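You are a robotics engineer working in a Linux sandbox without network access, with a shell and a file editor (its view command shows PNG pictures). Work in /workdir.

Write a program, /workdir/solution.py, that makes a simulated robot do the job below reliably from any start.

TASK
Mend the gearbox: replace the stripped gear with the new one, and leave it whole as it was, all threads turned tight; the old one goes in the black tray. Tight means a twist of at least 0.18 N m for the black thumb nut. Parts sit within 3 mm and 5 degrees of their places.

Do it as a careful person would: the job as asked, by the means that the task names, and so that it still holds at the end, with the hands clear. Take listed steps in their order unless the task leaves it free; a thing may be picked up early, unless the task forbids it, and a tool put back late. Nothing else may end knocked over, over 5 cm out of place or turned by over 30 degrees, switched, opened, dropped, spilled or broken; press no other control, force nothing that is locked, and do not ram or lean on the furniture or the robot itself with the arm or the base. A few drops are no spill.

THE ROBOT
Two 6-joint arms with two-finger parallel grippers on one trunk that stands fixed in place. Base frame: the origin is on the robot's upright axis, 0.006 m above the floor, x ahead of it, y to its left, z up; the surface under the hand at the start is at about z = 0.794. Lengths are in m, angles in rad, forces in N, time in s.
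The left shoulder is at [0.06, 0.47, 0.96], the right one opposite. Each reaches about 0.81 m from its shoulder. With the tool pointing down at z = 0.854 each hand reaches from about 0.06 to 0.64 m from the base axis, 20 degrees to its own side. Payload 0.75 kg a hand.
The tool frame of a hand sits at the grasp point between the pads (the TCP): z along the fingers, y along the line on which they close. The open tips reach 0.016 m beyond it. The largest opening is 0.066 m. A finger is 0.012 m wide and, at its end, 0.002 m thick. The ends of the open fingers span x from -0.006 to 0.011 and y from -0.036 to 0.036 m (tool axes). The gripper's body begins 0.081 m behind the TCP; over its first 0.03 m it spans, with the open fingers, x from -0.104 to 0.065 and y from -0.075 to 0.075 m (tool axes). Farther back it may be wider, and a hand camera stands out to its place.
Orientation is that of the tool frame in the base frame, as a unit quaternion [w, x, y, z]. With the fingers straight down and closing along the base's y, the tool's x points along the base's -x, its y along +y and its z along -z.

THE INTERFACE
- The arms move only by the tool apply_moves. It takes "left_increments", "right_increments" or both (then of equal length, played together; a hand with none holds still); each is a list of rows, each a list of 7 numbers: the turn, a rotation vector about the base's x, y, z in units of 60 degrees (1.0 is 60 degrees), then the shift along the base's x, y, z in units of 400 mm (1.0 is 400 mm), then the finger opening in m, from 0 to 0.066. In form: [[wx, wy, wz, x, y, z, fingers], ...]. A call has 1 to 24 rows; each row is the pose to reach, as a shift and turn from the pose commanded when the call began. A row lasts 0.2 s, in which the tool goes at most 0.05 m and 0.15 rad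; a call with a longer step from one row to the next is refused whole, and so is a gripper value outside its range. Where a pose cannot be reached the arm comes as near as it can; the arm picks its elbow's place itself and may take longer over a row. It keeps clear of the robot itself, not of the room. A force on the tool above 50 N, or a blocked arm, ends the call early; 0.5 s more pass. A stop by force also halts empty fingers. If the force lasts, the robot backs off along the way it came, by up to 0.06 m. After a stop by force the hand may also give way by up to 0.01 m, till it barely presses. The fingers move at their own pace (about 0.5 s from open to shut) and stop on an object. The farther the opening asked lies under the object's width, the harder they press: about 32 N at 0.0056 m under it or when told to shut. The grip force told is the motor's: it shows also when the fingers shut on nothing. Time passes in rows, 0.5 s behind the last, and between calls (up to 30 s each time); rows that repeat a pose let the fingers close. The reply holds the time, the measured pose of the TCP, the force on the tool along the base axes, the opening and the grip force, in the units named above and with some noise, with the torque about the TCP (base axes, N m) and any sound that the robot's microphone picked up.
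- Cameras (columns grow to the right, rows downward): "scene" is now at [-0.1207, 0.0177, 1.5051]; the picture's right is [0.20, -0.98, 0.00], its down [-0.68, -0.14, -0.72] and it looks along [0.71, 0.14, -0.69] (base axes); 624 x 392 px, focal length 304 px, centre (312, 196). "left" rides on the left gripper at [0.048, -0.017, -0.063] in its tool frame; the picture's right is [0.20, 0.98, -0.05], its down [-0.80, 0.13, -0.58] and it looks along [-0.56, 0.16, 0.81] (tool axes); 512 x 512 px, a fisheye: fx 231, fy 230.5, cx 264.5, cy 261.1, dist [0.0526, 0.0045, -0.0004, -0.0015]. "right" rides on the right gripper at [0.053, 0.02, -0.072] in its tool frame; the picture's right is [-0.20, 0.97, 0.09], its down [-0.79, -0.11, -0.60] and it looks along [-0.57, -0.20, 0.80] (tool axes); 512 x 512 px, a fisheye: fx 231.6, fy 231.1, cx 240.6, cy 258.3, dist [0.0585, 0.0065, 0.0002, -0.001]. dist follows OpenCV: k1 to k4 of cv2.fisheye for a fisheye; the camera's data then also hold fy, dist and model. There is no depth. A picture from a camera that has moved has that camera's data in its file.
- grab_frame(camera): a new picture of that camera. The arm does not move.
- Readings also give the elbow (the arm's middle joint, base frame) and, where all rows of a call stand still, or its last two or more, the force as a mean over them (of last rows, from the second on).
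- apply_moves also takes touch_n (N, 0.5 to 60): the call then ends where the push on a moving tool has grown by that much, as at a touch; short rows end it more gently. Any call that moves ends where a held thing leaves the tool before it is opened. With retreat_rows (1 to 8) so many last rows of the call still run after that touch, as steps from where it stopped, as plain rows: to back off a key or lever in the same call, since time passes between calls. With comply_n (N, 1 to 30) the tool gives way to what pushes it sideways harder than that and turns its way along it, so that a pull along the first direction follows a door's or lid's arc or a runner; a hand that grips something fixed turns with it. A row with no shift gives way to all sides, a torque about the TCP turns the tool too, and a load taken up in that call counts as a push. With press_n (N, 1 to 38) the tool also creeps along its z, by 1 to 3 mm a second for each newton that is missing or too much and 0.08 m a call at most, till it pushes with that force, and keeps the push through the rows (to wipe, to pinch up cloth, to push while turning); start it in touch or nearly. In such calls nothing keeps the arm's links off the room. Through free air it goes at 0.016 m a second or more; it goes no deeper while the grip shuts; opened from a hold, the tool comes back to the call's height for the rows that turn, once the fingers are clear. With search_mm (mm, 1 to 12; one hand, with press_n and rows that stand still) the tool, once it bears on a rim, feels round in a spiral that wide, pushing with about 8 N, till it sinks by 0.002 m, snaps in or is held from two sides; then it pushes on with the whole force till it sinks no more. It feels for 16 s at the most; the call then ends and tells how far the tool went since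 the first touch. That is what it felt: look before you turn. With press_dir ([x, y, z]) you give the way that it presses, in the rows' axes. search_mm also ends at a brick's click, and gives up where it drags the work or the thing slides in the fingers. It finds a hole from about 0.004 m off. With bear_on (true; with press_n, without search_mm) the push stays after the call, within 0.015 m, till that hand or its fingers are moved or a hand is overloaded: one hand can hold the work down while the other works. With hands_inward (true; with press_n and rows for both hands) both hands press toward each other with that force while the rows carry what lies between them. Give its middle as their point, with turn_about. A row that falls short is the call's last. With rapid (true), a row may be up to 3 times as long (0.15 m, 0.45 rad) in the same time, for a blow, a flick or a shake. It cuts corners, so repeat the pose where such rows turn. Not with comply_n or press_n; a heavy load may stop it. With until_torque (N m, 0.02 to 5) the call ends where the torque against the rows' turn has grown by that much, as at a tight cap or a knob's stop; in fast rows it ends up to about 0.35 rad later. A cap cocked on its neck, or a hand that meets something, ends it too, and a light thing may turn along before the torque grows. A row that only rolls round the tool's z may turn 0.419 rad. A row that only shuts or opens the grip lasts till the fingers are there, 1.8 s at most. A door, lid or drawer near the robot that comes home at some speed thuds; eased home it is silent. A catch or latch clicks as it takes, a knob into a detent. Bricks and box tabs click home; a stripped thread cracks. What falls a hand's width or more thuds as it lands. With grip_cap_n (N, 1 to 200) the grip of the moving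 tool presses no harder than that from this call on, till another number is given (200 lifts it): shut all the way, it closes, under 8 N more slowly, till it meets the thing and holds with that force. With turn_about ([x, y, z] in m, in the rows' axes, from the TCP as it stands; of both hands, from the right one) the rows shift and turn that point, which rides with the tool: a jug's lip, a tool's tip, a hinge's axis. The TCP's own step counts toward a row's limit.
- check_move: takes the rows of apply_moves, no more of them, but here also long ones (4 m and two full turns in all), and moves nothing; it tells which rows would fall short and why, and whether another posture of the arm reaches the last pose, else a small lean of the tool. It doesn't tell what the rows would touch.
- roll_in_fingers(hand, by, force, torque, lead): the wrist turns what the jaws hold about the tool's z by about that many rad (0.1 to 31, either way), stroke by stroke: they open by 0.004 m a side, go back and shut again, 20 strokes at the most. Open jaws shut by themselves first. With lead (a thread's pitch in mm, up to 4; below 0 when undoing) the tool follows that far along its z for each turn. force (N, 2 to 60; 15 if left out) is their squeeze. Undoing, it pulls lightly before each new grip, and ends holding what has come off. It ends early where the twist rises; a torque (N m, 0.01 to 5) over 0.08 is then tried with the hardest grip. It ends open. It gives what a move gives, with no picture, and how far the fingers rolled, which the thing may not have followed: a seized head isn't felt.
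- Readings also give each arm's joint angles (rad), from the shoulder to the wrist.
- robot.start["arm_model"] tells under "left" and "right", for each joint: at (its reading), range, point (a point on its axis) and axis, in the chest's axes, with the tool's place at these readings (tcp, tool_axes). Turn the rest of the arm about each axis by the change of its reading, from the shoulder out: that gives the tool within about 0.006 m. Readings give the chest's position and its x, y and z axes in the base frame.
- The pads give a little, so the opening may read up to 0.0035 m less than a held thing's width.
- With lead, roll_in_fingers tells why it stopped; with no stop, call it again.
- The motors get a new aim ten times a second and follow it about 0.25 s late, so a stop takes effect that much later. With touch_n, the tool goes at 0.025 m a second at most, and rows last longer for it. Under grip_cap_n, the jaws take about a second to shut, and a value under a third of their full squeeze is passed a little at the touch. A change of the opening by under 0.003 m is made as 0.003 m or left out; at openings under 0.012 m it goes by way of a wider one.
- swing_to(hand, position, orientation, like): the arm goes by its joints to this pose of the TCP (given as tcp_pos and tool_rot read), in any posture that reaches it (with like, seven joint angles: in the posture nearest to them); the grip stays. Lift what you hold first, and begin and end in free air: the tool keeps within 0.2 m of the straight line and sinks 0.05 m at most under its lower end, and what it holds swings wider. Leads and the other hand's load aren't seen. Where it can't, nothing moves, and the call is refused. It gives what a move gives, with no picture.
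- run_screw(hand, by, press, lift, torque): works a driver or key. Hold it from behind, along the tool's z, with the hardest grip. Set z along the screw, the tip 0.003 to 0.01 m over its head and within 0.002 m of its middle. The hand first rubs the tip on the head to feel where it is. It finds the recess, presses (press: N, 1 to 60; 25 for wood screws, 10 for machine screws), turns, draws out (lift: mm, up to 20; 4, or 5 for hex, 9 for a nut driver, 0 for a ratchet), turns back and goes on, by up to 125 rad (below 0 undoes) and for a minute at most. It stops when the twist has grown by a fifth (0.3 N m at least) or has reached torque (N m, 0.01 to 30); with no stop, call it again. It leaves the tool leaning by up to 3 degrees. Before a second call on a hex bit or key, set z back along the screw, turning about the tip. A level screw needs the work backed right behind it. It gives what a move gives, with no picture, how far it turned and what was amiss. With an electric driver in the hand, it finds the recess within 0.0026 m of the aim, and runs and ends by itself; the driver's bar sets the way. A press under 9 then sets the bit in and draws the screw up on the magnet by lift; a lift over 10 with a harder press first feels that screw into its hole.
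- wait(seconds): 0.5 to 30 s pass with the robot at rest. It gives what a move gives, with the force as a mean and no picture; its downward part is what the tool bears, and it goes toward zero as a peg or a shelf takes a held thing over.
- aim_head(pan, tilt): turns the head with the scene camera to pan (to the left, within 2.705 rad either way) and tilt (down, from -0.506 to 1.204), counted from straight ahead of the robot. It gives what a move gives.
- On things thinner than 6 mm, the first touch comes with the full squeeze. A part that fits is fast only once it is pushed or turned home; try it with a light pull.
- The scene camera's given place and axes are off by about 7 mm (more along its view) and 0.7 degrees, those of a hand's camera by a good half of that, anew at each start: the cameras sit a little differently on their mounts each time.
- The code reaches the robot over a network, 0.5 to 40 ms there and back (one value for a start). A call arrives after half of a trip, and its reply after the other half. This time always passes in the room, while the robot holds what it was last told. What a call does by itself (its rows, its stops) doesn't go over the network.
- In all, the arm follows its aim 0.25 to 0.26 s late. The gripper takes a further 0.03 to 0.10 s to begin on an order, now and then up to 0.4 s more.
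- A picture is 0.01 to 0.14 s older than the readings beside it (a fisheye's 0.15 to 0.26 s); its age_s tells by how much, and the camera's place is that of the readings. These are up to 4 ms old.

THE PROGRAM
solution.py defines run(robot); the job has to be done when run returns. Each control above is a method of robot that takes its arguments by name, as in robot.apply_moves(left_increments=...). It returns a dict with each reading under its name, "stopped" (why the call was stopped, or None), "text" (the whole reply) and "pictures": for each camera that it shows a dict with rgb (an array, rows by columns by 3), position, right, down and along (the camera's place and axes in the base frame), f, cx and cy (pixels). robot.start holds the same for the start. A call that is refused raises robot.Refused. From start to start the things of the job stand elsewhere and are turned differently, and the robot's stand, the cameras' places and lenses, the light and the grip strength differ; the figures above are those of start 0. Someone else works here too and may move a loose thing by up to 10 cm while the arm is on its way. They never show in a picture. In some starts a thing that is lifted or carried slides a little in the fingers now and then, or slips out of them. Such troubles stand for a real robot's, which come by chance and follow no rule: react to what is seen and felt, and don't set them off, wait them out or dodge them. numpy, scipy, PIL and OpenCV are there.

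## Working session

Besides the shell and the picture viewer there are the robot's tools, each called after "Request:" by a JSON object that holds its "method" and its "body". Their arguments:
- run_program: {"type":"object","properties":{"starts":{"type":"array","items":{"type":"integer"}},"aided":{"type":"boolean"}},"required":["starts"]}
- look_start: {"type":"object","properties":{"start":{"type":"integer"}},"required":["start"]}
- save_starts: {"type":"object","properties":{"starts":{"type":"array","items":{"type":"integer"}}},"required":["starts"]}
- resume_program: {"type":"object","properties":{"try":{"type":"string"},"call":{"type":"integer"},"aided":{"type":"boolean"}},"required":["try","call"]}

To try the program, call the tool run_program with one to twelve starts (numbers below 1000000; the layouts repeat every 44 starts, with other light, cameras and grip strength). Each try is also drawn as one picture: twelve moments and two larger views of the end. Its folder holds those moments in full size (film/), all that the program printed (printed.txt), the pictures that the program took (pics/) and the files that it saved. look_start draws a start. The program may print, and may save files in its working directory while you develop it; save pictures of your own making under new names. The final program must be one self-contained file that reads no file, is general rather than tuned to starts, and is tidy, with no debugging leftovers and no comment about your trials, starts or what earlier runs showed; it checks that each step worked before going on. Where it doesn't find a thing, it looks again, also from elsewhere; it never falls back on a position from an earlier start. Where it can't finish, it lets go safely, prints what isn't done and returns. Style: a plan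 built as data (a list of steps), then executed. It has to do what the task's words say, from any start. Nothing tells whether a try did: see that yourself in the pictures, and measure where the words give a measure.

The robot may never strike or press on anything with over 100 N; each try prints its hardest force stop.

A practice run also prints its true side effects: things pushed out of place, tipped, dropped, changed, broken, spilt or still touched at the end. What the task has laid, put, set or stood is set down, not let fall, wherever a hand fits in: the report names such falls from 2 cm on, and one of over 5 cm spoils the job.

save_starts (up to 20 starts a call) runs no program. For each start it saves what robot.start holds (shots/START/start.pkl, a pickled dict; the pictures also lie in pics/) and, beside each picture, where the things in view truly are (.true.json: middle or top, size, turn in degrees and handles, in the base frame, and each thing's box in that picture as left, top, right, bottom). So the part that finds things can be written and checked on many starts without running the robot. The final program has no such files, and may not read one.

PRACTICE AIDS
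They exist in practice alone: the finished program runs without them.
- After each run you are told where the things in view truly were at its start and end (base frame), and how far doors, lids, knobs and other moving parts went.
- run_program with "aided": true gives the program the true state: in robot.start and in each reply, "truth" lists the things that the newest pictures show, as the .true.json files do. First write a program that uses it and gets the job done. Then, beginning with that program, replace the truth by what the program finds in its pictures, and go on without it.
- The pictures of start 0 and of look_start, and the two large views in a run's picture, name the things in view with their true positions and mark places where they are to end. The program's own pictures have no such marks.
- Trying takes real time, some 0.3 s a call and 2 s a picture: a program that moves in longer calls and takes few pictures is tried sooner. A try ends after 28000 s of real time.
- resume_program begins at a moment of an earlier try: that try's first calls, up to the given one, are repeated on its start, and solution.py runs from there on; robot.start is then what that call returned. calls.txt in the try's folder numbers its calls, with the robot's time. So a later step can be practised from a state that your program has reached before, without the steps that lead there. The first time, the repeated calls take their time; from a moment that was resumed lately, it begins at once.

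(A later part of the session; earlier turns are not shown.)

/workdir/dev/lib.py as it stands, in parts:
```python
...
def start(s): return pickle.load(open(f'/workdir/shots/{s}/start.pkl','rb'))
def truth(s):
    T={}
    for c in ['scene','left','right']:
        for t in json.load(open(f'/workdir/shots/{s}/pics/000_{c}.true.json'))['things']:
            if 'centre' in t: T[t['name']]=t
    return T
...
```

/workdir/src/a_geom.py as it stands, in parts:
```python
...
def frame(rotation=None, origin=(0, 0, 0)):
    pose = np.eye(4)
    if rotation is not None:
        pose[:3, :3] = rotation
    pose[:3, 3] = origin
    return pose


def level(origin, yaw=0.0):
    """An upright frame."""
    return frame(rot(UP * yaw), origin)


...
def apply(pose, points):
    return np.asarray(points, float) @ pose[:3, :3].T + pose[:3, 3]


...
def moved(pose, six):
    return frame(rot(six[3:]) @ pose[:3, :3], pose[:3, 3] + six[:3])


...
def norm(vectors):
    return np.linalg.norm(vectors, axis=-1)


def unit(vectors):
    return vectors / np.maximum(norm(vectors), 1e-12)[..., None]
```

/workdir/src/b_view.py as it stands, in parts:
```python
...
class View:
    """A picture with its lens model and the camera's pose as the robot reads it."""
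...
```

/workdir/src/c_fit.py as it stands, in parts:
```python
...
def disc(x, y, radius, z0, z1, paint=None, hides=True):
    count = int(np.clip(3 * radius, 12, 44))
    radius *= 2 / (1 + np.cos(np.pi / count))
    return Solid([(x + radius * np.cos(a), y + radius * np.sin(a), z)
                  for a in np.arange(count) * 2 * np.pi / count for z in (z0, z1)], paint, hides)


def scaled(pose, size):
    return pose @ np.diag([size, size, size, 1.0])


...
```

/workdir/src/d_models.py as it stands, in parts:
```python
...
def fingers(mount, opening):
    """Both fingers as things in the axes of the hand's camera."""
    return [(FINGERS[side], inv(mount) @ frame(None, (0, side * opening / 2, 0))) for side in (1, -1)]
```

View /workdir/dev/m.png

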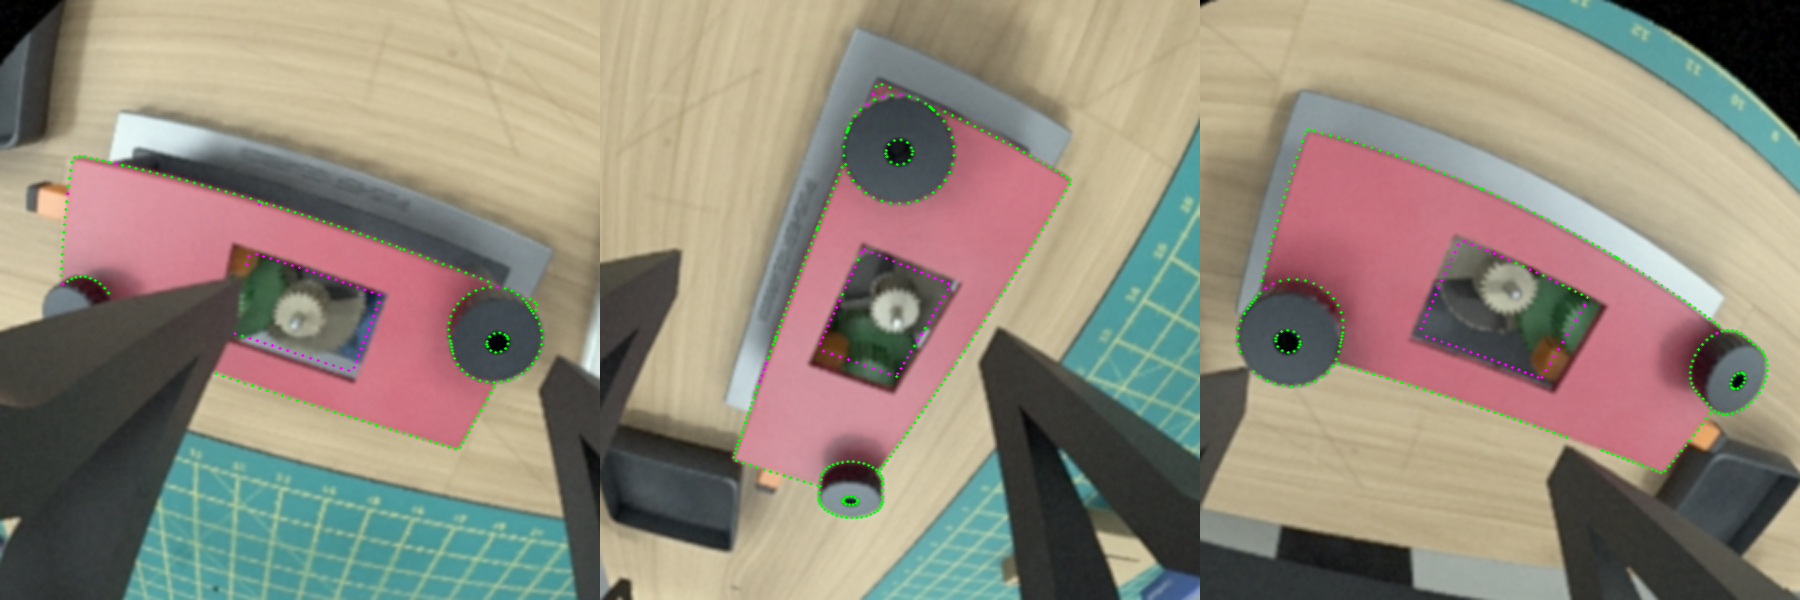

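```bash
cd /workdir && cat > src/e_arm.py <<'E'
# ---------------------------------------------------------------- arms

JOINTS = [0, 1, 3, 4, 5, 6]
STIFFNESS = np.array([80.0, 80.0, 80.0, 10.0, 10.0, 10.0])  # N m per rad
WIDE = 0.066
DOWN = np.diag([-1.0, 1.0, -1.0])


def pointing_down(position, yaw):
    """A tool pose with the fingers down and the camera looking along yaw."""
    return frame(rot(UP * yaw) @ DOWN, position)


class Arm:
    """One arm: its kinematics, its friction and what is known about its true pose."""

    def __init__(self, robot, side):
        self.robot, self.side = robot, side
        model, chest = robot.start["arm_model"][side], np.array(robot.start["chest position"])
        self.axes = unit(np.array(model["axis"])[JOINTS])
        self.pivots = np.array(model["point"])[JOINTS] + chest
        self.zero, self.limits = np.array(model["at"])[JOINTS], np.array(model["range"])[JOINTS]
        self.tool = frame(Rotation.from_matrix(np.array(model["tool_axes"]).T).as_matrix(), model["tcp"] + chest)
        self.shoulder = self.pivots[1]
        self.band = np.array([3.5, 20.0, 11.0, 6.0, 6.0, 6.0]) * 1e-3  # lag that friction causes, rad
        self.lag = np.zeros(6)  # how far each joint's command is ahead of the joint
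        self.error = np.zeros(6)
        self.jaws = WIDE
        self.take(robot.start)
        self.given_mount = inv(self.read) @ View(robot.start["pictures"][side]).pose
        self.mount = self.given_mount

    def forward(self, angles):
        """The tool's pose and the Jacobian at these joint angles."""
        pose, axes, pivots = np.eye(4), [], []
        for axis, pivot, angle in zip(self.axes, self.pivots, angles - self.zero):
            axes.append(pose[:3, :3] @ axis)
            pivots.append(apply(pose, pivot))
            turn = rot(axis * angle)
            pose = pose @ frame(turn, pivot - turn @ pivot)
        pose = pose @ self.tool
        return pose, np.hstack([np.cross(axes, pose[:3, 3] - pivots), axes]).T

    def solve(self, goal, angles):
        """Joint angles near the given ones that reach goal, or come near it with the elbow still bent."""
        for _ in range(30):
            pose, jacobian = self.forward(angles)
            miss = gap(goal, pose)
            if norm(miss) < 1e-5:
                break
            step = np.linalg.solve(jacobian.T @ jacobian + 1e-5 * np.eye(6), jacobian.T @ miss)
            if angles[2] + step[2] < ELBOW_LEAST:
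                step[2] = ELBOW_LEAST - angles[2]
                rest = np.arange(6) != 2
                step[rest] = np.linalg.lstsq(jacobian[:, rest] * LEAN_FIRST[:, None],
                                             (miss - jacobian[:, 2] * step[2]) * LEAN_FIRST, rcond=None)[0]
            angles = angles + step * min(1.0, 0.4 / max(abs(step).max(), 1e-9))
            if norm(step) < 1e-5:
                break
        return angles

    def take(self, reply):
        """Takes in the readings of a reply."""
        self.reply = reply
        position = np.array(reply[self.side + "_tcp_pos"])
        angles = np.array(reply[self.side + "_joint angles"])[JOINTS]
        pose, jacobian = self.forward(angles)
        self.angles = angles + np.linalg.pinv(jacobian[:3]) @ (position - pose[:3, 3])
        self.read, self.jacobian = self.forward(self.angles)
        self.opening = reply[self.side + "_opening"]

    def drive(self, path, lag, **options):
        """Commands a list of joint angles, one row each, and notes the lag that is left."""
        origin = self.forward(self.angles + self.lag)[0]
        rows = [gap(self.forward(angles)[0], origin) for angles in path]
        rows = [[*map(float, np.r_[row[3:] / np.radians(60), row[:3] / 0.4]), float(self.jaws)] for row in rows]
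        self.take(self.robot.apply_moves(**{self.side + "_increments": rows}, **options))
        self.lag = np.clip(path[-1] - self.angles, -lag, lag)

    def go_read(self, goal, pace=0.03):
        six = gap(goal, self.read)
        count = int(max(norm(six[:3]) / pace, norm(six[3:]) / 0.12)) + 1
        angles, lag, origin, path = self.angles, self.lag, self.read, []
        for k in range(1, count + 1):
            ahead = self.solve(moved(origin, six * k / count), angles)
            lag = np.where(abs(ahead - angles) > 4e-4, np.sign(ahead - angles) * self.band, lag)
            angles = ahead
            path.append(angles + lag)
        self.follow(path, self.band)

    def follow(self, path, lag):
        rows, last = [], self.angles + self.lag
        for angles in path:
            six = gap(self.forward(angles)[0], self.forward(last)[0])
            count = int(max(norm(six[:3]) / 0.045, norm(six[3:]) / 0.14)) + 1
            rows += [last + (angles - last) * k / count for k in range(1, count + 1)]
            last = angles
        for first in range(0, len(rows), 24):
            self.drive(rows[first:first + 24], lag if first + 24 >= len(rows) else np.inf)


ELBOW_LEAST = 0.35
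LEAN_FIRST = np.array([1, 1, 1, 0.02, 0.02, 0.02])


E
cat > build.sh <<'E'
#!/bin/bash
cd /workdir; cat src/[a-y]_*.py "$@" > solution.py; python3 -m py_compile solution.py
E
chmod +x build.sh; cat > dev/exp1.py <<'E'
import pickle
def run(robot):
    np.set_printoptions(precision=1,suppress=True,linewidth=200)
    T={t['name']:t for t in robot.start['truth'] if 'centre' in t}
    g=np.array(T['gearbox']['centre'])
    A={s:Arm(robot,s) for s in('left','right')};pics=[]
    rng=np.random.default_rng(0)
    for h,sg in(('left',1),('right',-1)):
        a=A[h];o=A['right' if h=='left' else 'left']
        o.go_read(pointing_down([0.22,-sg*0.27,1.05],0))
        u=unit((g-a.shoulder)*[1,1,0]);t=np.cross(UP,u);yaw=np.arctan2(u[1],u[0])
        r=min(norm((g-a.shoulder)[:2]),0.56)
        p=a.shoulder*[1,1,0]+u*r+UP*(g[2]+0.09)
        a.go_read(pointing_down(p,yaw))
        # friction
        for k in(1,-1,1,-1,1,1,-1,-1):
            q0=a.angles.copy();d=k*np.array([.03,-.08,.06,.04,.04,.04])
            a.follow([a.angles+a.lag+d*i/3 for i in(1,2,3)],np.inf)
            F=np.r_[a.reply[h+'_contact_force'],a.reply[h+'_moment']]
            print('lag',a.lag*1000,'byforce',-a.jacobian.T@F/STIFFNESS*1000)
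        a.lag=np.clip(a.lag,-a.band,a.band)
        for k in range(3):
            G=pointing_down(p+rng.normal(size=3)*0.004,yaw);s=''
            for i in range(4):
                a.go_read(G);s+=str(gap(G,a.read)[:3]*1000)
            print(s)
        for dr,dt,dz,lean,side,y in[(0,0,0,0,0,0),(0,0,0,0,0,1.2),(0,0,0,0,0,-1.2),(0,0,.07,0,0,0),(-.08,0,0,0,0,0),(-.16,0,0.02,0,0,0),(-.24,0,0.04,0,0,0),(-.06,.1,0.02,0,0,-.7),(-.06,-.1,0.02,0,0,.7),(0,0,0,.3,0,0),(0,0,0,.6,0,0),(-.03,0,0,0,.35,0),(-.03,0,0,0,-.35,0),(0,0,0,0,0,0)]:
            G=pointing_down(p+u*dr+t*dt+UP*dz,yaw+y);G[:3,:3]=rot(-t*lean+u*side)@G[:3,:3]
            a.go_read(G);a.go_read(G)
            pics.append((h,a.reply,robot.grab_frame(camera=h)))
    pickle.dump((pics,robot.start),open('log.pkl','wb'))
E
./build.sh dev/exp1.py
```

```text
(no output)
```

Request:
{"method": "run_program", "body": {"starts": [2,35,39], "aided": true}}

```text
start 2: the program ran to its end; ended at 123 s after 128 calls; force stops 0; side effects: none; picture: runs/006_start2/film.png
truly, at the start (base frame, m): gearbox middle [0.317, -0.002, 0.827], turned -82.0 degrees; blue gear middle [0.318, 0.034, 0.821], turned -82.0 degrees; new gear middle [0.37, 0.223, 0.811], turned 74.0 degrees; green gear middle [0.325, -0.018, 0.834], turned -82.0 degrees; orange pusher rod middle [0.315, -0.056, 0.837], turned -82.0 degrees; red gearbox cover middle [0.317, -0.002, 0.846], turned -82.0 degrees; black thumb nut middle [0.291, 0.056, 0.855], turned 49.0 degrees; black thumb nut middle [0.343, -0.056, 0.857], turned 162.0 degrees; stripped gear middle [0.321, 0.008, 0.827], turned -82.0 degrees; black tray top [0.435, -0.103, 0.805], turned 50.0 degrees; black tray middle [0.435, -0.103, 0.812], turned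 50.0 degrees; white spares tray middle [0.385, 0.2, 0.804], turned -90.0 degrees; dart magazine middle [0.63, -0.114, 0.812], turned -96.0 degrees; charge current dial middle [0.659, 0.184, 0.834], turned to 226.1 degrees (shut 0.0, open 250.0); gearbox leaflet middle [0.364, 0.539, 0.932], turned -87.0 degrees; upper feed lip middle [0.691, -0.121, 0.82], turned to -0.0 degrees (shut 0.0, open 10.0)
truly, at the end (base frame, m): gearbox middle [0.317, -0.002, 0.827], turned -82.0 degrees; blue gear middle [0.318, 0.034, 0.821], turned -82.0 degrees; new gear middle [0.37, 0.223, 0.811], turned 74.0 degrees; green gear middle [0.325, -0.018, 0.834], turned -82.0 degrees; orange pusher rod middle [0.315, -0.056, 0.837], turned -82.0 degrees; red gearbox cover middle [0.317, -0.002, 0.846], turned -82.0 degrees; black thumb nut middle [0.291, 0.056, 0.855], turned 49.0 degrees; black thumb nut middle [0.343, -0.056, 0.857], turned 162.0 degrees; stripped gear middle [0.321, 0.008, 0.827], turned -82.0 degrees; black tray top [0.435, -0.103, 0.805], turned 50.0 degrees; black tray middle [0.435, -0.103, 0.812], turned 50.0 degrees; white spares tray middle [0.385, 0.2, 0.804], turned -90.0 degrees; dart magazine middle [0.63, -0.114, 0.812], turned -96.0 degrees; gearbox leaflet middle [0.364, 0.539, 0.932], turned -87.0 degrees; charger start button middle [0.642, 0.185, 0.831], slid to -0.0 (shut 0.0, open 0.002); magazine follower middle [0.676, -0.119, 0.812], slid to -0.0 (shut 0.0, open 0.063)
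truly, parts that move: charge current dial turns from 0 (shut) to 250 (open) degrees: 226.1 at the start, 226.1 to 226.1 on the way, 226.1 at the end; upper feed lip turns from 0 (shut) to 10 (open) degrees: -0 at the start, -0 to -0 on the way, -0 at the end; left flywheel turns from 0 (shut) to 360 (open) degrees: 0 at the start, 0 to 0 on the way, 0 at the end; charger start button slides from 0 (shut) to 2 (open) mm: -0 at the start, -0 to -0 on the way, -0 at the end; rev button slides from 0 (shut) to 2 (open) mm: -0 at the start, -0 to -0 on the way, -0 at the end; magazine follower slides from 0 (shut) to 63 (open) mm: -0 at the start, -0 to -0 on the way, -0 at the end
lag [  3.  -30.6  14.2  -2.4  -0.2   5. ] byforce [  4.8  10.3  34.7  12.6 221.3  -1.7]
lag [ -2.1   7.1   9.  -10.9 -15.3   5. ] byforce [  -2.1  -20.3  -37.9   -7.8 -199.9    2.4]
lag [ -0.3 -36.1  27.6  -0.9 -10.6   2. ] byforce [  6.    5.3  35.3  16.8 250.4  -1.6]
lag [ -6.6  14.4  -7.3  -8.6 -13.7  -4. ] byforce [  -3.8  -13.3  -35.6  -15.2 -227.    -3.4]
lag [  1.1 -28.9  15.   -0.4  -6.3   5. ] byforce [ -0.6   9.4  33.1  -5.6 217.2  -1.2]
lag [  4.5 -30.7  23.5   1.4  -6.3  10. ] byforce [  9.6   3.   30.6  24.2 220.7  -2.5]
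lag [ -1.6   4.   11.2  -8.1 -15.1   2. ] byforce [  -5.9   -5.6  -31.8  -15.2 -223.2   -1. ]
lag [ -1.3  10.4  -5.1 -10.6  -6.1   3. ] byforce [   1.3   -6.5  -26.4    4.4 -181.4    3.8]
[-0.8  2.4 -1.3][0.  1.2 2.3][ 1.  -0.   1.1][-1.8 -0.7 -1.4]
[ 0.6  1.6 -3.1][ 0.6  0.1 -0.6][ 0.9  1.  -1.1][-0.4 -1.9 -0.3]
[ 0.4 -2.2  2.2][-1.5  1.3 -3.3][-2.3 -1.  -0.7][ 0.9 -1.7 -0. ]
lag [  7.7 -23.8  -2.1  -0.9   5.4  17.2] byforce [  0.8   2.9  30.5   5.6 219.7   2.3]
lag [  3.8  15.2 -16.5 -12.9  -7.5   9.2] byforce [   3.4  -17.6  -33.4    8.1 -185.5   -4.2]
lag [  4.6 -21.1  -9.2  -3.    9.   14.2] byforce [  2.   -0.9  26.7   5.1 208.4   1.7]
lag [ -0.9  11.6  -7.7  -9.5 -11.3   3.2] byforce [   0.8  -12.9  -32.3   -3.  -199.3   -5.2]
lag [  0.5 -30.2   6.4   2.2   4.6   9.2] byforce [  4.7  11.7  33.9  11.8 211.1   1.8]
lag [  1.9 -39.   19.6   1.8  -3.8  12.2] byforce [  2.2  11.   35.4   2.4 216.9   4.1]
lag [  4.1   7.4  -5.3 -10.2  -8.9  12.2] byforce [  -2.7   -5.6  -28.3   -8.7 -191.4   -1.5]
lag [ 1.1  8.8 -7.  -8.5 -9.2 10.2] byforce [  -5.    -6.8  -20.1  -18.5 -132.    -4.2]
[0.  3.  8.6][2.2 0.3 0.4][-1.9 -0.8 -2.8][-0.3  2.2 -0. ]
[2.9 1.3 2.9][-0.8  0.4  0.8][ 0.7 -1.7 -1.4][-0.7  0.2  1.7]
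[-0.9  0.1 -1.9][-0.6 -0.2 -0.5][-0.4  0.2  1.4][ 2.2 -0.5  2.3]

start 35: the program ran to its end; ended at 124 s after 128 calls; force stops 0; side effects: none; picture: runs/006_start35/film.png
truly, at the start (base frame, m): gearbox middle [0.343, 0.007, 0.824], turned -117.0 degrees; blue gear middle [0.366, 0.04, 0.817], turned -117.0 degrees; new gear middle [0.341, 0.168, 0.806], turned -140.0 degrees; green gear middle [0.34, -0.012, 0.832], turned -117.0 degrees; orange pusher rod middle [0.308, -0.04, 0.835], turned -117.0 degrees; red gearbox cover middle [0.343, 0.007, 0.845], turned -117.0 degrees; black thumb nut middle [0.355, 0.076, 0.855], turned 117.0 degrees; black thumb nut middle [0.332, -0.058, 0.855], turned -117.0 degrees; stripped gear middle [0.353, 0.014, 0.824], turned -117.0 degrees; black tray top [0.34, -0.169, 0.797], turned -87.0 degrees; black tray middle [0.34, -0.169, 0.804], turned -87.0 degrees; white spares tray middle [0.343, 0.19, 0.797], turned -98.0 degrees; gearbox leaflet middle [0.354, 0.508, 0.925], turned -84.0 degrees; dart magazine middle [0.659, -0.131, 0.807], turned -92.0 degrees
truly, at the end (base frame, m): gearbox middle [0.343, 0.007, 0.824], turned -117.0 degrees; blue gear middle [0.366, 0.04, 0.817], turned -117.0 degrees; new gear middle [0.341, 0.168, 0.806], turned -140.0 degrees; green gear middle [0.34, -0.012, 0.832], turned -117.0 degrees; orange pusher rod middle [0.308, -0.04, 0.835], turned -117.0 degrees; red gearbox cover middle [0.343, 0.007, 0.845], turned -117.0 degrees; black thumb nut middle [0.355, 0.076, 0.855], turned 117.0 degrees; black thumb nut middle [0.332, -0.058, 0.855], turned -117.0 degrees; stripped gear middle [0.353, 0.014, 0.824], turned -117.0 degrees; black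 tray top [0.34, -0.169, 0.797], turned -87.0 degrees; black tray middle [0.34, -0.169, 0.804], turned -87.0 degrees; white spares tray middle [0.343, 0.19, 0.797], turned -98.0 degrees; gearbox leaflet middle [0.354, 0.508, 0.925], turned -84.0 degrees; dart magazine middle [0.659, -0.131, 0.807], turned -92.0 degrees; charger start button middle [0.652, 0.168, 0.825], slid to -0.0 (shut 0.0, open 0.002); charge current dial middle [0.669, 0.168, 0.828], turned to 203.1 degrees (shut 0.0, open 250.0)
truly, parts that move: charge current dial turns from 0 (shut) to 250 (open) degrees: 203.1 at the start, 203.1 to 203.1 on the way, 203.1 at the end; charger start button slides from 0 (shut) to 2 (open) mm: -0 at the start, -0 to -0 on the way, -0 at the end; upper feed lip turns from 0 (shut) to 10 (open) degrees: -0 at the start, -0 to -0 on the way, -0 at the end; magazine follower slides from 0 (shut) to 69 (open) mm: -0 at the start, -0 to -0 on the way, -0 at the end
lag [  3.9 -37.8  29.4  -5.9   0.9   5.2] byforce [  3.5   6.9  35.5  10.1 249.2   1.5]
lag [  0.2   9.    9.6 -12.7 -10.3   7.2] byforce [  -3.1   -8.2  -31.8  -12.6 -220.7   -1.1]
lag [  3.8 -31.6  15.9  -2.9  12.7   7.2] byforce [  2.3   2.4  30.9   6.1 231.6  -1.6]
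lag [  0.4  13.7  -1.3 -12.6  -3.5   5.2] byforce [  -4.8  -16.5  -36.4  -19.  -220.5   -2.1]
lag [  5.6 -38.6  28.9  -2.9   0.8  12.2] byforce [ -1.9   8.4  35.3  -0.1 242.8   6.3]
lag [  2.7 -40.9  36.9   2.1  -4.1   7.2] byforce [  7.5   8.9  35.   23.  230.3   1.8]
lag [  1.9   7.9  13.5 -11.5 -13.5   7.2] byforce [   2.1  -11.7  -35.1    4.  -224.1   -2.6]
lag [  0.6  13.4   4.  -10.6  -8.1   3.2] byforce [  -1.   -18.5  -40.1   -4.3 -242.1    0.9]
[-3.7  1.3 -1.6][-2.9  1.2 -0.1][1.3 0.3 2. ][-0.3 -0.8  3.4]
[-0.2 -1.3  1.8][ 1.   1.6 -3.2][-0.8 -0.6  2.3][-0.5  0.6 -0.2]
[0.5 0.6 0.5][-1.  -1.9  0.6][ 0.5 -0.9 -0.7][ 0.6  2.2 -1.7]
lag [  3.  -26.5  -5.3  -2.6  16.5   7.2] byforce [  1.7   9.5  33.1   8.  230.    1. ]
lag [ -3.6  19.3 -22.4  -9.    8.5   3.2] byforce [  -1.2  -10.6  -31.7   -0.3 -216.1   -0. ]
lag [  3.6 -30.1   0.2  -2.3  12.8  14.2] byforce [ -1.4   6.4  30.9  -3.  228.6   2.4]
lag [ -3.9  12.  -11.4  -7.1   4.2   3.2] byforce [  -2.6   -7.8  -28.    -9.8 -194.8   -2.8]
lag [  6.3 -27.1  -7.   -4.4  17.1  12.2] byforce [  3.2   2.5  29.2  10.1 230.8   5.5]
lag [  3.7 -31.3   6.3  -1.3   8.6   5.2] byforce [ -1.1   4.   28.   -3.7 209.5   3.9]
lag [ -1.8  15.  -10.9  -8.1  -0.4   0.2] byforce [  -3.2  -11.5  -28.1   -7.4 -182.3    1.3]
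lag [ -0.   21.7 -28.2 -13.2  12.5   2.2] byforce [   0.3  -15.4  -32.6   -7.3 -206.5   -4. ]
[-2.  -0.3  6.7][ 1.5 -0.5  2.2][-1.4 -2.9 -8.2][-0.5  0.8  2.8]
[-0.3 -1.  -0.6][-0.4 -0.4  0.4][2.  1.  0.3][-1.   0.1 -1.2]
[-1.  -0.9 -3.9][-1.3  0.1 -0.1][2.3 0.4 0.9][-0.6 -1.7 -3.7]

start 39: the program ran to its end; ended at 121 s after 128 calls; force stops 0; side effects: none; picture: runs/006_start39/film.png
truly, at the start (base frame, m): gearbox middle [0.348, 0.006, 0.823], turned -89.0 degrees; blue gear middle [0.354, 0.046, 0.816], turned -89.0 degrees; new gear middle [0.354, 0.221, 0.805], turned -140.0 degrees; green gear middle [0.355, -0.013, 0.831], turned -89.0 degrees; orange pusher rod middle [0.339, -0.053, 0.834], turned -89.0 degrees; red gearbox cover middle [0.348, 0.006, 0.844], turned -89.0 degrees; black thumb nut middle [0.327, 0.073, 0.856], turned -169.0 degrees; black thumb nut middle [0.369, -0.057, 0.854], turned -89.0 degrees; stripped gear middle [0.355, 0.017, 0.823], turned -89.0 degrees; black tray top [0.384, -0.186, 0.796], turned -89.0 degrees; white spares tray middle [0.345, 0.204, 0.797], turned -125.0 degrees; black tray middle [0.384, -0.186, 0.803], turned -89.0 degrees; gearbox leaflet middle [0.365, 0.516, 0.924], turned -89.0 degrees; charge current dial middle [0.679, 0.151, 0.827], turned to 156.1 degrees (shut 0.0, open 250.0); yellow pack main plug middle [0.63, 0.314, 0.799], turned 72.0 degrees; balance charger middle [0.698, 0.15, 0.809], turned -92.0 degrees
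truly, at the end (base frame, m): gearbox middle [0.348, 0.006, 0.823], turned -89.0 degrees; blue gear middle [0.354, 0.046, 0.816], turned -89.0 degrees; new gear middle [0.354, 0.221, 0.805], turned -140.0 degrees; green gear middle [0.355, -0.013, 0.831], turned -89.0 degrees; orange pusher rod middle [0.339, -0.053, 0.834], turned -89.0 degrees; red gearbox cover middle [0.348, 0.006, 0.844], turned -89.0 degrees; black thumb nut middle [0.327, 0.073, 0.856], turned -169.0 degrees; black thumb nut middle [0.369, -0.057, 0.854], turned -89.0 degrees; stripped gear middle [0.355, 0.017, 0.823], turned -89.0 degrees; black tray top [0.384, -0.186, 0.796], turned -89.0 degrees; white spares tray middle [0.345, 0.204, 0.797], turned -125.0 degrees; black tray middle [0.384, -0.186, 0.803], turned -89.0 degrees; gearbox leaflet middle [0.365, 0.516, 0.924], turned -89.0 degrees; charger start button middle [0.662, 0.152, 0.824], slid to -0.0 (shut 0.0, open 0.002); dart magazine middle [0.66, -0.148, 0.806], turned -94.0 degrees; charge current dial middle [0.679, 0.151, 0.827], turned to 156.1 degrees (shut 0.0, open 250.0)
truly, parts that move: charge current dial turns from 0 (shut) to 250 (open) degrees: 156.1 at the start, 156.1 to 156.1 on the way, 156.1 at the end; charger start button slides from 0 (shut) to 2 (open) mm: -0 at the start, -0 to -0 on the way, -0 at the end; upper feed lip turns from 0 (shut) to 10 (open) degrees: -0 at the start, -0 to -0 on the way, -0 at the end; magazine follower slides from 0 (shut) to 68 (open) mm: -0 at the start, -0 to -0 on the way, -0 at the end
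lag [  2.6 -39.1   7.2  -6.    5.4   5.2] byforce [  5.3  12.6  38.   12.7 247.3  -0.6]
lag [ -2.9  11.5 -19.8  -7.8  -2.   -3.8] byforce [  -6.9  -16.3  -38.6  -20.3 -241.6   -0.1]
lag [  1.8 -39.4   5.5  -5.2   6.8   5.2] byforce [  1.    1.   31.8  -1.6 250.4  -1.3]
lag [ -4.1  14.8 -27.1 -11.2   5.1   0.2] byforce [   3.3  -15.5  -36.1    7.6 -222.9   -2.1]
lag [ -0.4 -34.9  -1.1  -5.6   6.4   3.2] byforce [  4.1   6.   33.4  10.7 240.1   2.6]
lag [  1.3 -38.1   8.3  -0.7   3.9   3.2] byforce [ -0.2   9.1  35.9  -7.2 236.9   0.8]
lag [ -3.6  10.8 -14.3  -8.4  -2.6   2.2] byforce [   0.8  -18.   -36.4    6.2 -203.8   -1.2]
lag [ -2.7   8.  -12.6 -10.7  -5.5   0.2] byforce [  -5.6  -16.4  -38.7  -13.8 -240.2    1.9]
[-1.1  0.8  6.1][0.  1.7 2.4][ 3.4 -2.5  3.4][ 1.5 -1.1  2.2]
[ 0.3 -0.2 -2.3][ 0.3  0.1 -1.8][ 0.2 -0.  -0.1][0.3 0.2 2.7]
[1.1 1.1 2.7][-0.4 -1.4  0.9][-2.3  1.8 -5.5][-0.6  2.9 -1.5]
lag [  1.  -36.8  31.5   1.1  -6.6   5.2] byforce [  7.9   8.4  37.3  23.4 278.1  -1.5]
lag [ -1.6   5.4  19.6  -8.7 -24.    9.2] byforce [   0.7  -20.9  -41.2   -2.3 -263.6   -2.2]
lag [  4.6 -42.8  38.7  -2.6 -10.8  14.2] byforce [  1.7   7.1  37.3   2.4 283.7   2.7]
lag [ -1.3   9.7   6.6  -7.6 -12.2   9.2] byforce [  -4.7  -21.7  -37.9   -9.4 -228.4   -0.4]
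lag [  3.7 -35.1  23.    3.1  -0.9  14.2] byforce [  1.2   9.8  37.2  -1.6 269.8  -0.1]
lag [  3.3 -37.2  36.1   2.2 -10.8   7.2] byforce [  1.3   4.4  35.4  -2.  270.9  -2.8]
lag [ -3.1   8.9  11.   -5.9 -15.3   5.2] byforce [  -6.   -22.3  -42.6  -16.1 -253.9   -0.8]
lag [ -1.5   2.7  21.6  -5.7 -24.1   5.2] byforce [  -4.5  -18.2  -38.   -19.  -248.1   -2. ]
[-1.4 -2.7  9.4][-0.6 -0.9 -0.5][-0.4 -0.5 -0.8][ 0.5 -0.5 -2.1]
[ 2.1 -0.1  2.6][-0.6  0.8 -0.4][ 0.   0.3 -0.6][-1.2  1.3 -0.3]
[ 2.  -0.6 -0.8][-0.8  0.5 -1. ][-0.4 -0.6  0.1][-1.   1.3  2.4]
```

```bash
cd /workdir; cat runs/*_start2/printed.txt runs/*_start35/printed.txt
```

```text
lag [  3.  -30.6  14.2  -2.4  -0.2   5. ] byforce [  4.8  10.3  34.7  12.6 221.3  -1.7]
lag [ -2.1   7.1   9.  -10.9 -15.3   5. ] byforce [  -2.1  -20.3  -37.9   -7.8 -199.9    2.4]
lag [ -0.3 -36.1  27.6  -0.9 -10.6   2. ] byforce [  6.    5.3  35.3  16.8 250.4  -1.6]
lag [ -6.6  14.4  -7.3  -8.6 -13.7  -4. ] byforce [  -3.8  -13.3  -35.6  -15.2 -227.    -3.4]
lag [  1.1 -28.9  15.   -0.4  -6.3   5. ] byforce [ -0.6   9.4  33.1  -5.6 217.2  -1.2]
lag [  4.5 -30.7  23.5   1.4  -6.3  10. ] byforce [  9.6   3.   30.6  24.2 220.7  -2.5]
lag [ -1.6   4.   11.2  -8.1 -15.1   2. ] byforce [  -5.9   -5.6  -31.8  -15.2 -223.2   -1. ]
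lag [ -1.3  10.4  -5.1 -10.6  -6.1   3. ] byforce [   1.3   -6.5  -26.4    4.4 -181.4    3.8]
[-0.8  2.4 -1.3][0.  1.2 2.3][ 1.  -0.   1.1][-1.8 -0.7 -1.4]
[ 0.6  1.6 -3.1][ 0.6  0.1 -0.6][ 0.9  1.  -1.1][-0.4 -1.9 -0.3]
[ 0.4 -2.2  2.2][-1.5  1.3 -3.3][-2.3 -1.  -0.7][ 0.9 -1.7 -0. ]
lag [  7.7 -23.8  -2.1  -0.9   5.4  17.2] byforce [  0.8   2.9  30.5   5.6 219.7   2.3]
lag [  3.8  15.2 -16.5 -12.9  -7.5   9.2] byforce [   3.4  -17.6  -33.4    8.1 -185.5   -4.2]
lag [  4.6 -21.1  -9.2  -3.    9.   14.2] byforce [  2.   -0.9  26.7   5.1 208.4   1.7]
lag [ -0.9  11.6  -7.7  -9.5 -11.3   3.2] byforce [   0.8  -12.9  -32.3   -3.  -199.3   -5.2]
lag [  0.5 -30.2   6.4   2.2   4.6   9.2] byforce [  4.7  11.7  33.9  11.8 211.1   1.8]
lag [  1.9 -39.   19.6   1.8  -3.8  12.2] byforce [  2.2  11.   35.4   2.4 216.9   4.1]
lag [  4.1   7.4  -5.3 -10.2  -8.9  12.2] byforce [  -2.7   -5.6  -28.3   -8.7 -191.4   -1.5]
lag [ 1.1  8.8 -7.  -8.5 -9.2 10.2] byforce [  -5.    -6.8  -20.1  -18.5 -132.    -4.2]
[0.  3.  8.6][2.2 0.3 0.4][-1.9 -0.8 -2.8][-0.3  2.2 -0. ]
[2.9 1.3 2.9][-0.8  0.4  0.8][ 0.7 -1.7 -1.4][-0.7  0.2  1.7]
[-0.9  0.1 -1.9][-0.6 -0.2 -0.5][-0.4  0.2  1.4][ 2.2 -0.5  2.3]
lag [  3.9 -37.8  29.4  -5.9   0.9   5.2] byforce [  3.5   6.9  35.5  10.1 249.2   1.5]
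lag [  0.2   9.    9.6 -12.7 -10.3   7.2] byforce [  -3.1   -8.2  -31.8  -12.6 -220.7   -1.1]
lag [  3.8 -31.6  15.9  -2.9  12.7   7.2] byforce [  2.3   2.4  30.9   6.1 231.6  -1.6]
lag [  0.4  13.7  -1.3 -12.6  -3.5   5.2] byforce [  -4.8  -16.5  -36.4  -19.  -220.5   -2.1]
lag [  5.6 -38.6  28.9  -2.9   0.8  12.2] byforce [ -1.9   8.4  35.3  -0.1 242.8   6.3]
lag [  2.7 -40.9  36.9   2.1  -4.1   7.2] byforce [  7.5   8.9  35.   23.  230.3   1.8]
lag [  1.9   7.9  13.5 -11.5 -13.5   7.2] byforce [   2.1  -11.7  -35.1    4.  -224.1   -2.6]
lag [  0.6  13.4   4.  -10.6  -8.1   3.2] byforce [  -1.   -18.5  -40.1   -4.3 -242.1    0.9]
[-3.7  1.3 -1.6][-2.9  1.2 -0.1][1.3 0.3 2. ][-0.3 -0.8  3.4]
[-0.2 -1.3  1.8][ 1.   1.6 -3.2][-0.8 -0.6  2.3][-0.5  0.6 -0.2]
[0.5 0.6 0.5][-1.  -1.9  0.6][ 0.5 -0.9 -0.7][ 0.6  2.2 -1.7]
lag [  3.  -26.5  -5.3  -2.6  16.5   7.2] byforce [  1.7   9.5  33.1   8.  230.    1. ]
lag [ -3.6  19.3 -22.4  -9.    8.5   3.2] byforce [  -1.2  -10.6  -31.7   -0.3 -216.1   -0. ]
lag [  3.6 -30.1   0.2  -2.3  12.8  14.2] byforce [ -1.4   6.4  30.9  -3.  228.6   2.4]
lag [ -3.9  12.  -11.4  -7.1   4.2   3.2] byforce [  -2.6   -7.8  -28.    -9.8 -194.8   -2.8]
lag [  6.3 -27.1  -7.   -4.4  17.1  12.2] byforce [  3.2   2.5  29.2  10.1 230.8   5.5]
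lag [  3.7 -31.3   6.3  -1.3   8.6   5.2] byforce [ -1.1   4.   28.   -3.7 209.5   3.9]
lag [ -1.8  15.  -10.9  -8.1  -0.4   0.2] byforce [  -3.2  -11.5  -28.1   -7.4 -182.3    1.3]
lag [ -0.   21.7 -28.2 -13.2  12.5   2.2] byforce [   0.3  -15.4  -32.6   -7.3 -206.5   -4. ]
[-2.  -0.3  6.7][ 1.5 -0.5  2.2][-1.4 -2.9 -8.2][-0.5  0.8  2.8]
[-0.3 -1.  -0.6][-0.4 -0.4  0.4][2.  1.  0.3][-1.   0.1 -1.2]
[-1.  -0.9 -3.9][-1.3  0.1 -0.1][2.3 0.4 0.9][-0.6 -1.7 -3.7]
```

```bash
cd /workdir && cat > /tmp/b.py <<'E'
import sys;sys.path.insert(0,'/workdir/dev')
from lib import *
from scipy.optimize import least_squares
mounts=pickle.load(open('dev/mounts.pkl','rb'))
def cover(a=-34,b=14,c=-16,d=18,L=76,W=29,t=5):
    return [box(-L,a,-W,W,52-t,52,'red'),box(b,L,-W,W,52-t,52,'red'),box(a,b,-W,c,52-t,52,'red'),box(a,b,d,W,52-t,52,'red')]
NUT=[disc(0,0,12.5,4,14,'dark'),disc(0,0,3,13.99,14,'dark',False)];C=cover()
class R:pass
np.set_printoptions(precision=1)
out=[]
for s in(2,35,39):
  pics,st=pickle.load(open(f'runs/006_start{s}/log.pkl','rb'));R.start=st
  g=truth(s)['gearbox'];G=level((*g['centre'][:2],g['foot_top_z'][0]),np.radians(g['yaw']));k=(g['size'][0]+truth(s)['red gearbox cover']['size'][0])/.332
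  for hh in('left','right'):
    a=Arm(R,hh);D=[];x0=None
    for h,r,c in pics:
        if h!=hh:continue
        v=View(c['pictures'][h]);a.take(r);T=a.read;mount=mounts[s,h]
        def scene(x):
            B=scaled(inv(moved(T,x)@mount)@G,k)
            return [(v,[(C,B),(NUT,B@level((-.064,-.019,.0525))),(NUT,B@level((.060,.019,.0525)))]+fingers(mount,.066),3)]
        f=Fit(scene,[.01]*3+[.08]*3,(25,25,16,10,6,3,2),x0)
        if x0 is None:x0=f.x
        if s==35:print(f.x[:3]*1000,np.degrees(f.x[3:]),f.support,round(f.share,2))
        if f.share>.7:D.append((a.angles.copy(),moved(T,f.x),f.doubt,f.x))
    def res(x): return np.concatenate([(gap(P,a.forward(q+x[:6])[0])-np.r_[x[6:9],0,0,0])/np.hypot(d,[.0002]*3+[.002]*3) for q,P,d,_ in D]+[x[6:9]/.001])
    r=least_squares(res,np.zeros(9))
    E=np.array([gap(P,a.forward(q+r.x[:6])[0])-np.r_[r.x[6:9],0,0,0] for q,P,d,_ in D]);X=np.array([d[3] for d in D]);u=np.array([1000]*3+[57.3]*3)
    print(s,hh,len(D),'mean',X.mean(0)*u,'std',X.std(0)*u,'| offsets',np.degrees(r.x[:6]),r.x[6:]*1000,'res',E.std(0)*u)
    out.append((s,hh,D))
pickle.dump(out,open('dev/errs.pkl','wb'))
E
python3 /tmp/b.py
```

```text
2 left 14 mean [-2.  -1.3  2.3  0.5 -0.   4.4] std [1.7 1.7 4.5 0.7 1.3 0.2] | offsets [ 0.1  0.7 -0.4 -0.4  0.1  4.7] [-2.4 -1.2  5.2] res [1.8 1.7 3.9 0.6 0.9 0.3]
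2 right 14 mean [-2.8  3.3  1.5 -0.3 -3.1 -0.5] std [2.5 1.2 3.5 0.5 1.1 0.6] | offsets [ 0.6 -1.2  0.6 -2.4 -0.2  1.4] [-3.6  5.3 -6.3] res [2.9 1.5 4.  0.4 1.  0.6]
[-5.6 -5.5  2.6] [-3.3 -0.1  0.2] 249 0.83
[-3.1 -3.1  2.8] [-3.3  0.2  0.2] 271 0.97
[-4.  -5.7  5. ] [-3.3  1.2  0.4] 272 0.81
[-5.6 -4.   3.8] [-3.3  0.  -0.2] 246 0.93
[-7.5 -5.5  2.9] [-2.5 -0.   1.4] 202 0.85
[-7.6 -5.2  1.3] [-3.1 -0.4  1.6] 180 0.8
[-15.3  -6.    4.4] [-2.8 -1.1  1.9] 172 0.84
[-3.6 -4.6  2.3] [-2.9  0.6  0.6] 174 0.82
[-7.9  1.9  3.1] [-4.6 -0.1 -1.2] 196 0.92
[-4.3 -4.1  5.2] [-3.2 -0.3  1. ] 288 0.88
[-3.  -1.6  6.6] [-3.2 -0.6  1.3] 261 0.84
[-7.4 -4.7 -0.4] [-3.   0.  -0.1] 240 0.94
[-1.9 -6.3  6.2] [-2.9 -0.6  1.7] 232 0.83
[-5.4 -6.4  5. ] [-3.7 -0.1  0.1] 251 0.83
35 left 14 mean [-5.9 -4.4  3.6 -3.2 -0.1  0.6] std [3.2 2.2 1.9 0.5 0.5 0.8] | offsets [-0.3 -1.2  0.9  1.9 -2.4 -0.2] [-5.   1.3 -2.9] res [2.4 2.  1.6 0.5 0.6 0.6]
[ 5.5 -1.3  1.5] [-4.6 -4.3  4.2] 301 0.97
[ 3.5 -2.4 -0.4] [-4.4 -3.2  4.4] 263 0.87
[4.6 0.1 6.1] [-6.6 -5.1  3.9] 254 0.87
[ 3.5 -3.3 -1.4] [-5.2 -4.   2.1] 243 0.94
[ 5.2 -1.7  0.7] [-5.6 -4.3  5.5] 279 1.0
[ 6.  -1.9  2.9] [-5.1 -4.5  6. ] 222 0.97
[ 5.5 -2.8  5.8] [-5.1 -4.4  6. ] 191 0.96
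[ 5.5  0.2 -4.5] [-5.1 -5.9  4.3] 177 0.9
[ 5.6 -3.1 -0. ] [-4.6 -1.3  4.9] 152 0.87
[ 2.5 -0.2 -2.6] [-6.  -5.1  5.3] 311 0.95
[-2.8  4.4 -4.2] [-5.7 -5.3  6.2] 280 0.95
[ 2.7 -2.8 -4.9] [-4.3 -4.2  5.4] 281 0.88
[6.6 3.4 7.7] [-5.4 -4.4  4. ] 247 0.95
[ 4.8 -2.2 -0.8] [-4.9 -4.1  4.2] 303 0.98
35 right 14 mean [ 4.2 -1.   0.4 -5.2 -4.3  4.7] std [2.3 2.3 3.9 0.6 1.  1.1] | offsets [ 1.4  0.3 -0.4 -6.1  2.3 -2.5] [0.8 8.3 0.6] res [1.4 0.9 2.5 0.6 0.7 0.2]
39 left 14 mean [-2.6 -0.8  3.5  0.1 -2.1  0.5] std [1.5 1.1 3.1 0.5 1.1 0.4] | offsets [ 0.2 -1.6  1.  -1.7 -0.1  1.1] [-3.6 -5.2 -5.2] res [1.4 0.9 3.4 0.5 1.1 0.4]
39 right 14 mean [-6.9  5.   2.7  1.5 -1.6 -1.9] std [3.  1.6 3.9 0.4 0.7 0.7] | offsets [ 0.1 -1.7  1.5 -0.1 -1.7  1.9] [-5.5  4.1 -5.4] res [2.6 1.7 4.4 0.4 0.7 0.6]
```

```bash
cd /workdir && python3 - <<'E'
s=open('dev/exp1.py').read()
a=s.index("        # friction");b=s.index("        for dr,dt")
s=s[:a]+'''        if h=='left':
          for j,d,n in((4,.0015,14),(3,.0015,14),(0,.001,12),(2,.004,12),(1,.005,13)):
            q0=a.angles.copy();c=0;o=[]
            for k in [1]*n+[-1]*n+[1]*n+[4,4,.3,.3,.3,.3]:
                a.follow([a.angles+a.lag+np.eye(6)[j]*d*k],np.inf);c+=d*k
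                o.append((c,a.angles-q0,a.reply))
            steps.append((j,o))
            a.follow([a.angles+a.lag-np.eye(6)[j]*c],np.inf)
'''+s[b:]
s=s.replace("pics=[]","pics=[];steps=[]").replace("a.go_read(G);a.go_read(G)","a.go_read(G);a.take(robot.wait(seconds=.6))").replace("(pics,robot.start)","(pics,robot.start,steps)").replace("o=A[","oo=A[").replace("o.go_read","oo.go_read").replace("g[2]+0.09))","g[2]+0.09)")
s=s.replace("a.go_read(pointing_down(p,yaw))","a.go_read(pointing_down(p+UP*.05-u*.01,yaw))")
open('dev/exp1.py','w').write(s)
E
./build.sh dev/exp1.py
```

```text
(no output)
```

Request:
{"method": "run_program", "body": {"starts": [35], "aided": true}}

```text
start 35: the program ran to its end; ended at 270 s after 318 calls; force stops 0; side effects: none; picture: runs/007_start35/film.png
truly, at the start (base frame, m): gearbox middle [0.343, 0.007, 0.824], turned -117.0 degrees; blue gear middle [0.366, 0.04, 0.817], turned -117.0 degrees; new gear middle [0.341, 0.168, 0.806], turned -140.0 degrees; green gear middle [0.34, -0.012, 0.832], turned -117.0 degrees; orange pusher rod middle [0.308, -0.04, 0.835], turned -117.0 degrees; red gearbox cover middle [0.343, 0.007, 0.845], turned -117.0 degrees; black thumb nut middle [0.355, 0.076, 0.855], turned 117.0 degrees; black thumb nut middle [0.332, -0.058, 0.855], turned -117.0 degrees; stripped gear middle [0.353, 0.014, 0.824], turned -117.0 degrees; black tray top [0.34, -0.169, 0.797], turned -87.0 degrees; black tray middle [0.34, -0.169, 0.804], turned -87.0 degrees; white spares tray middle [0.343, 0.19, 0.797], turned -98.0 degrees; gearbox leaflet middle [0.354, 0.508, 0.925], turned -84.0 degrees; dart magazine middle [0.659, -0.131, 0.807], turned -92.0 degrees
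truly, at the end (base frame, m): gearbox middle [0.343, 0.007, 0.824], turned -117.0 degrees; blue gear middle [0.366, 0.04, 0.817], turned -117.0 degrees; new gear middle [0.341, 0.168, 0.806], turned -140.0 degrees; green gear middle [0.34, -0.012, 0.832], turned -117.0 degrees; orange pusher rod middle [0.308, -0.04, 0.835], turned -117.0 degrees; red gearbox cover middle [0.343, 0.007, 0.845], turned -117.0 degrees; black thumb nut middle [0.355, 0.076, 0.855], turned 117.0 degrees; black thumb nut middle [0.332, -0.058, 0.855], turned -117.0 degrees; stripped gear middle [0.353, 0.014, 0.824], turned -117.0 degrees; black tray top [0.34, -0.169, 0.797], turned -87.0 degrees; black tray middle [0.34, -0.169, 0.804], turned -87.0 degrees; white spares tray middle [0.343, 0.19, 0.797], turned -98.0 degrees; gearbox leaflet middle [0.354, 0.508, 0.925], turned -84.0 degrees; dart magazine middle [0.659, -0.131, 0.807], turned -92.0 degrees; charger start button middle [0.652, 0.168, 0.825], slid to -0.0 (shut 0.0, open 0.002); charge current dial middle [0.669, 0.168, 0.828], turned to 203.1 degrees (shut 0.0, open 250.0)
truly, parts that move: charge current dial turns from 0 (shut) to 250 (open) degrees: 203.1 at the start, 203.1 to 203.1 on the way, 203.1 at the end; charger start button slides from 0 (shut) to 2 (open) mm: -0 at the start, -0 to -0 on the way, -0 at the end; upper feed lip turns from 0 (shut) to 10 (open) degrees: -0 at the start, -0 to -0 on the way, -0 at the end; magazine follower slides from 0 (shut) to 69 (open) mm: -0 at the start, -0 to -0 on the way, -0 at the end
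```

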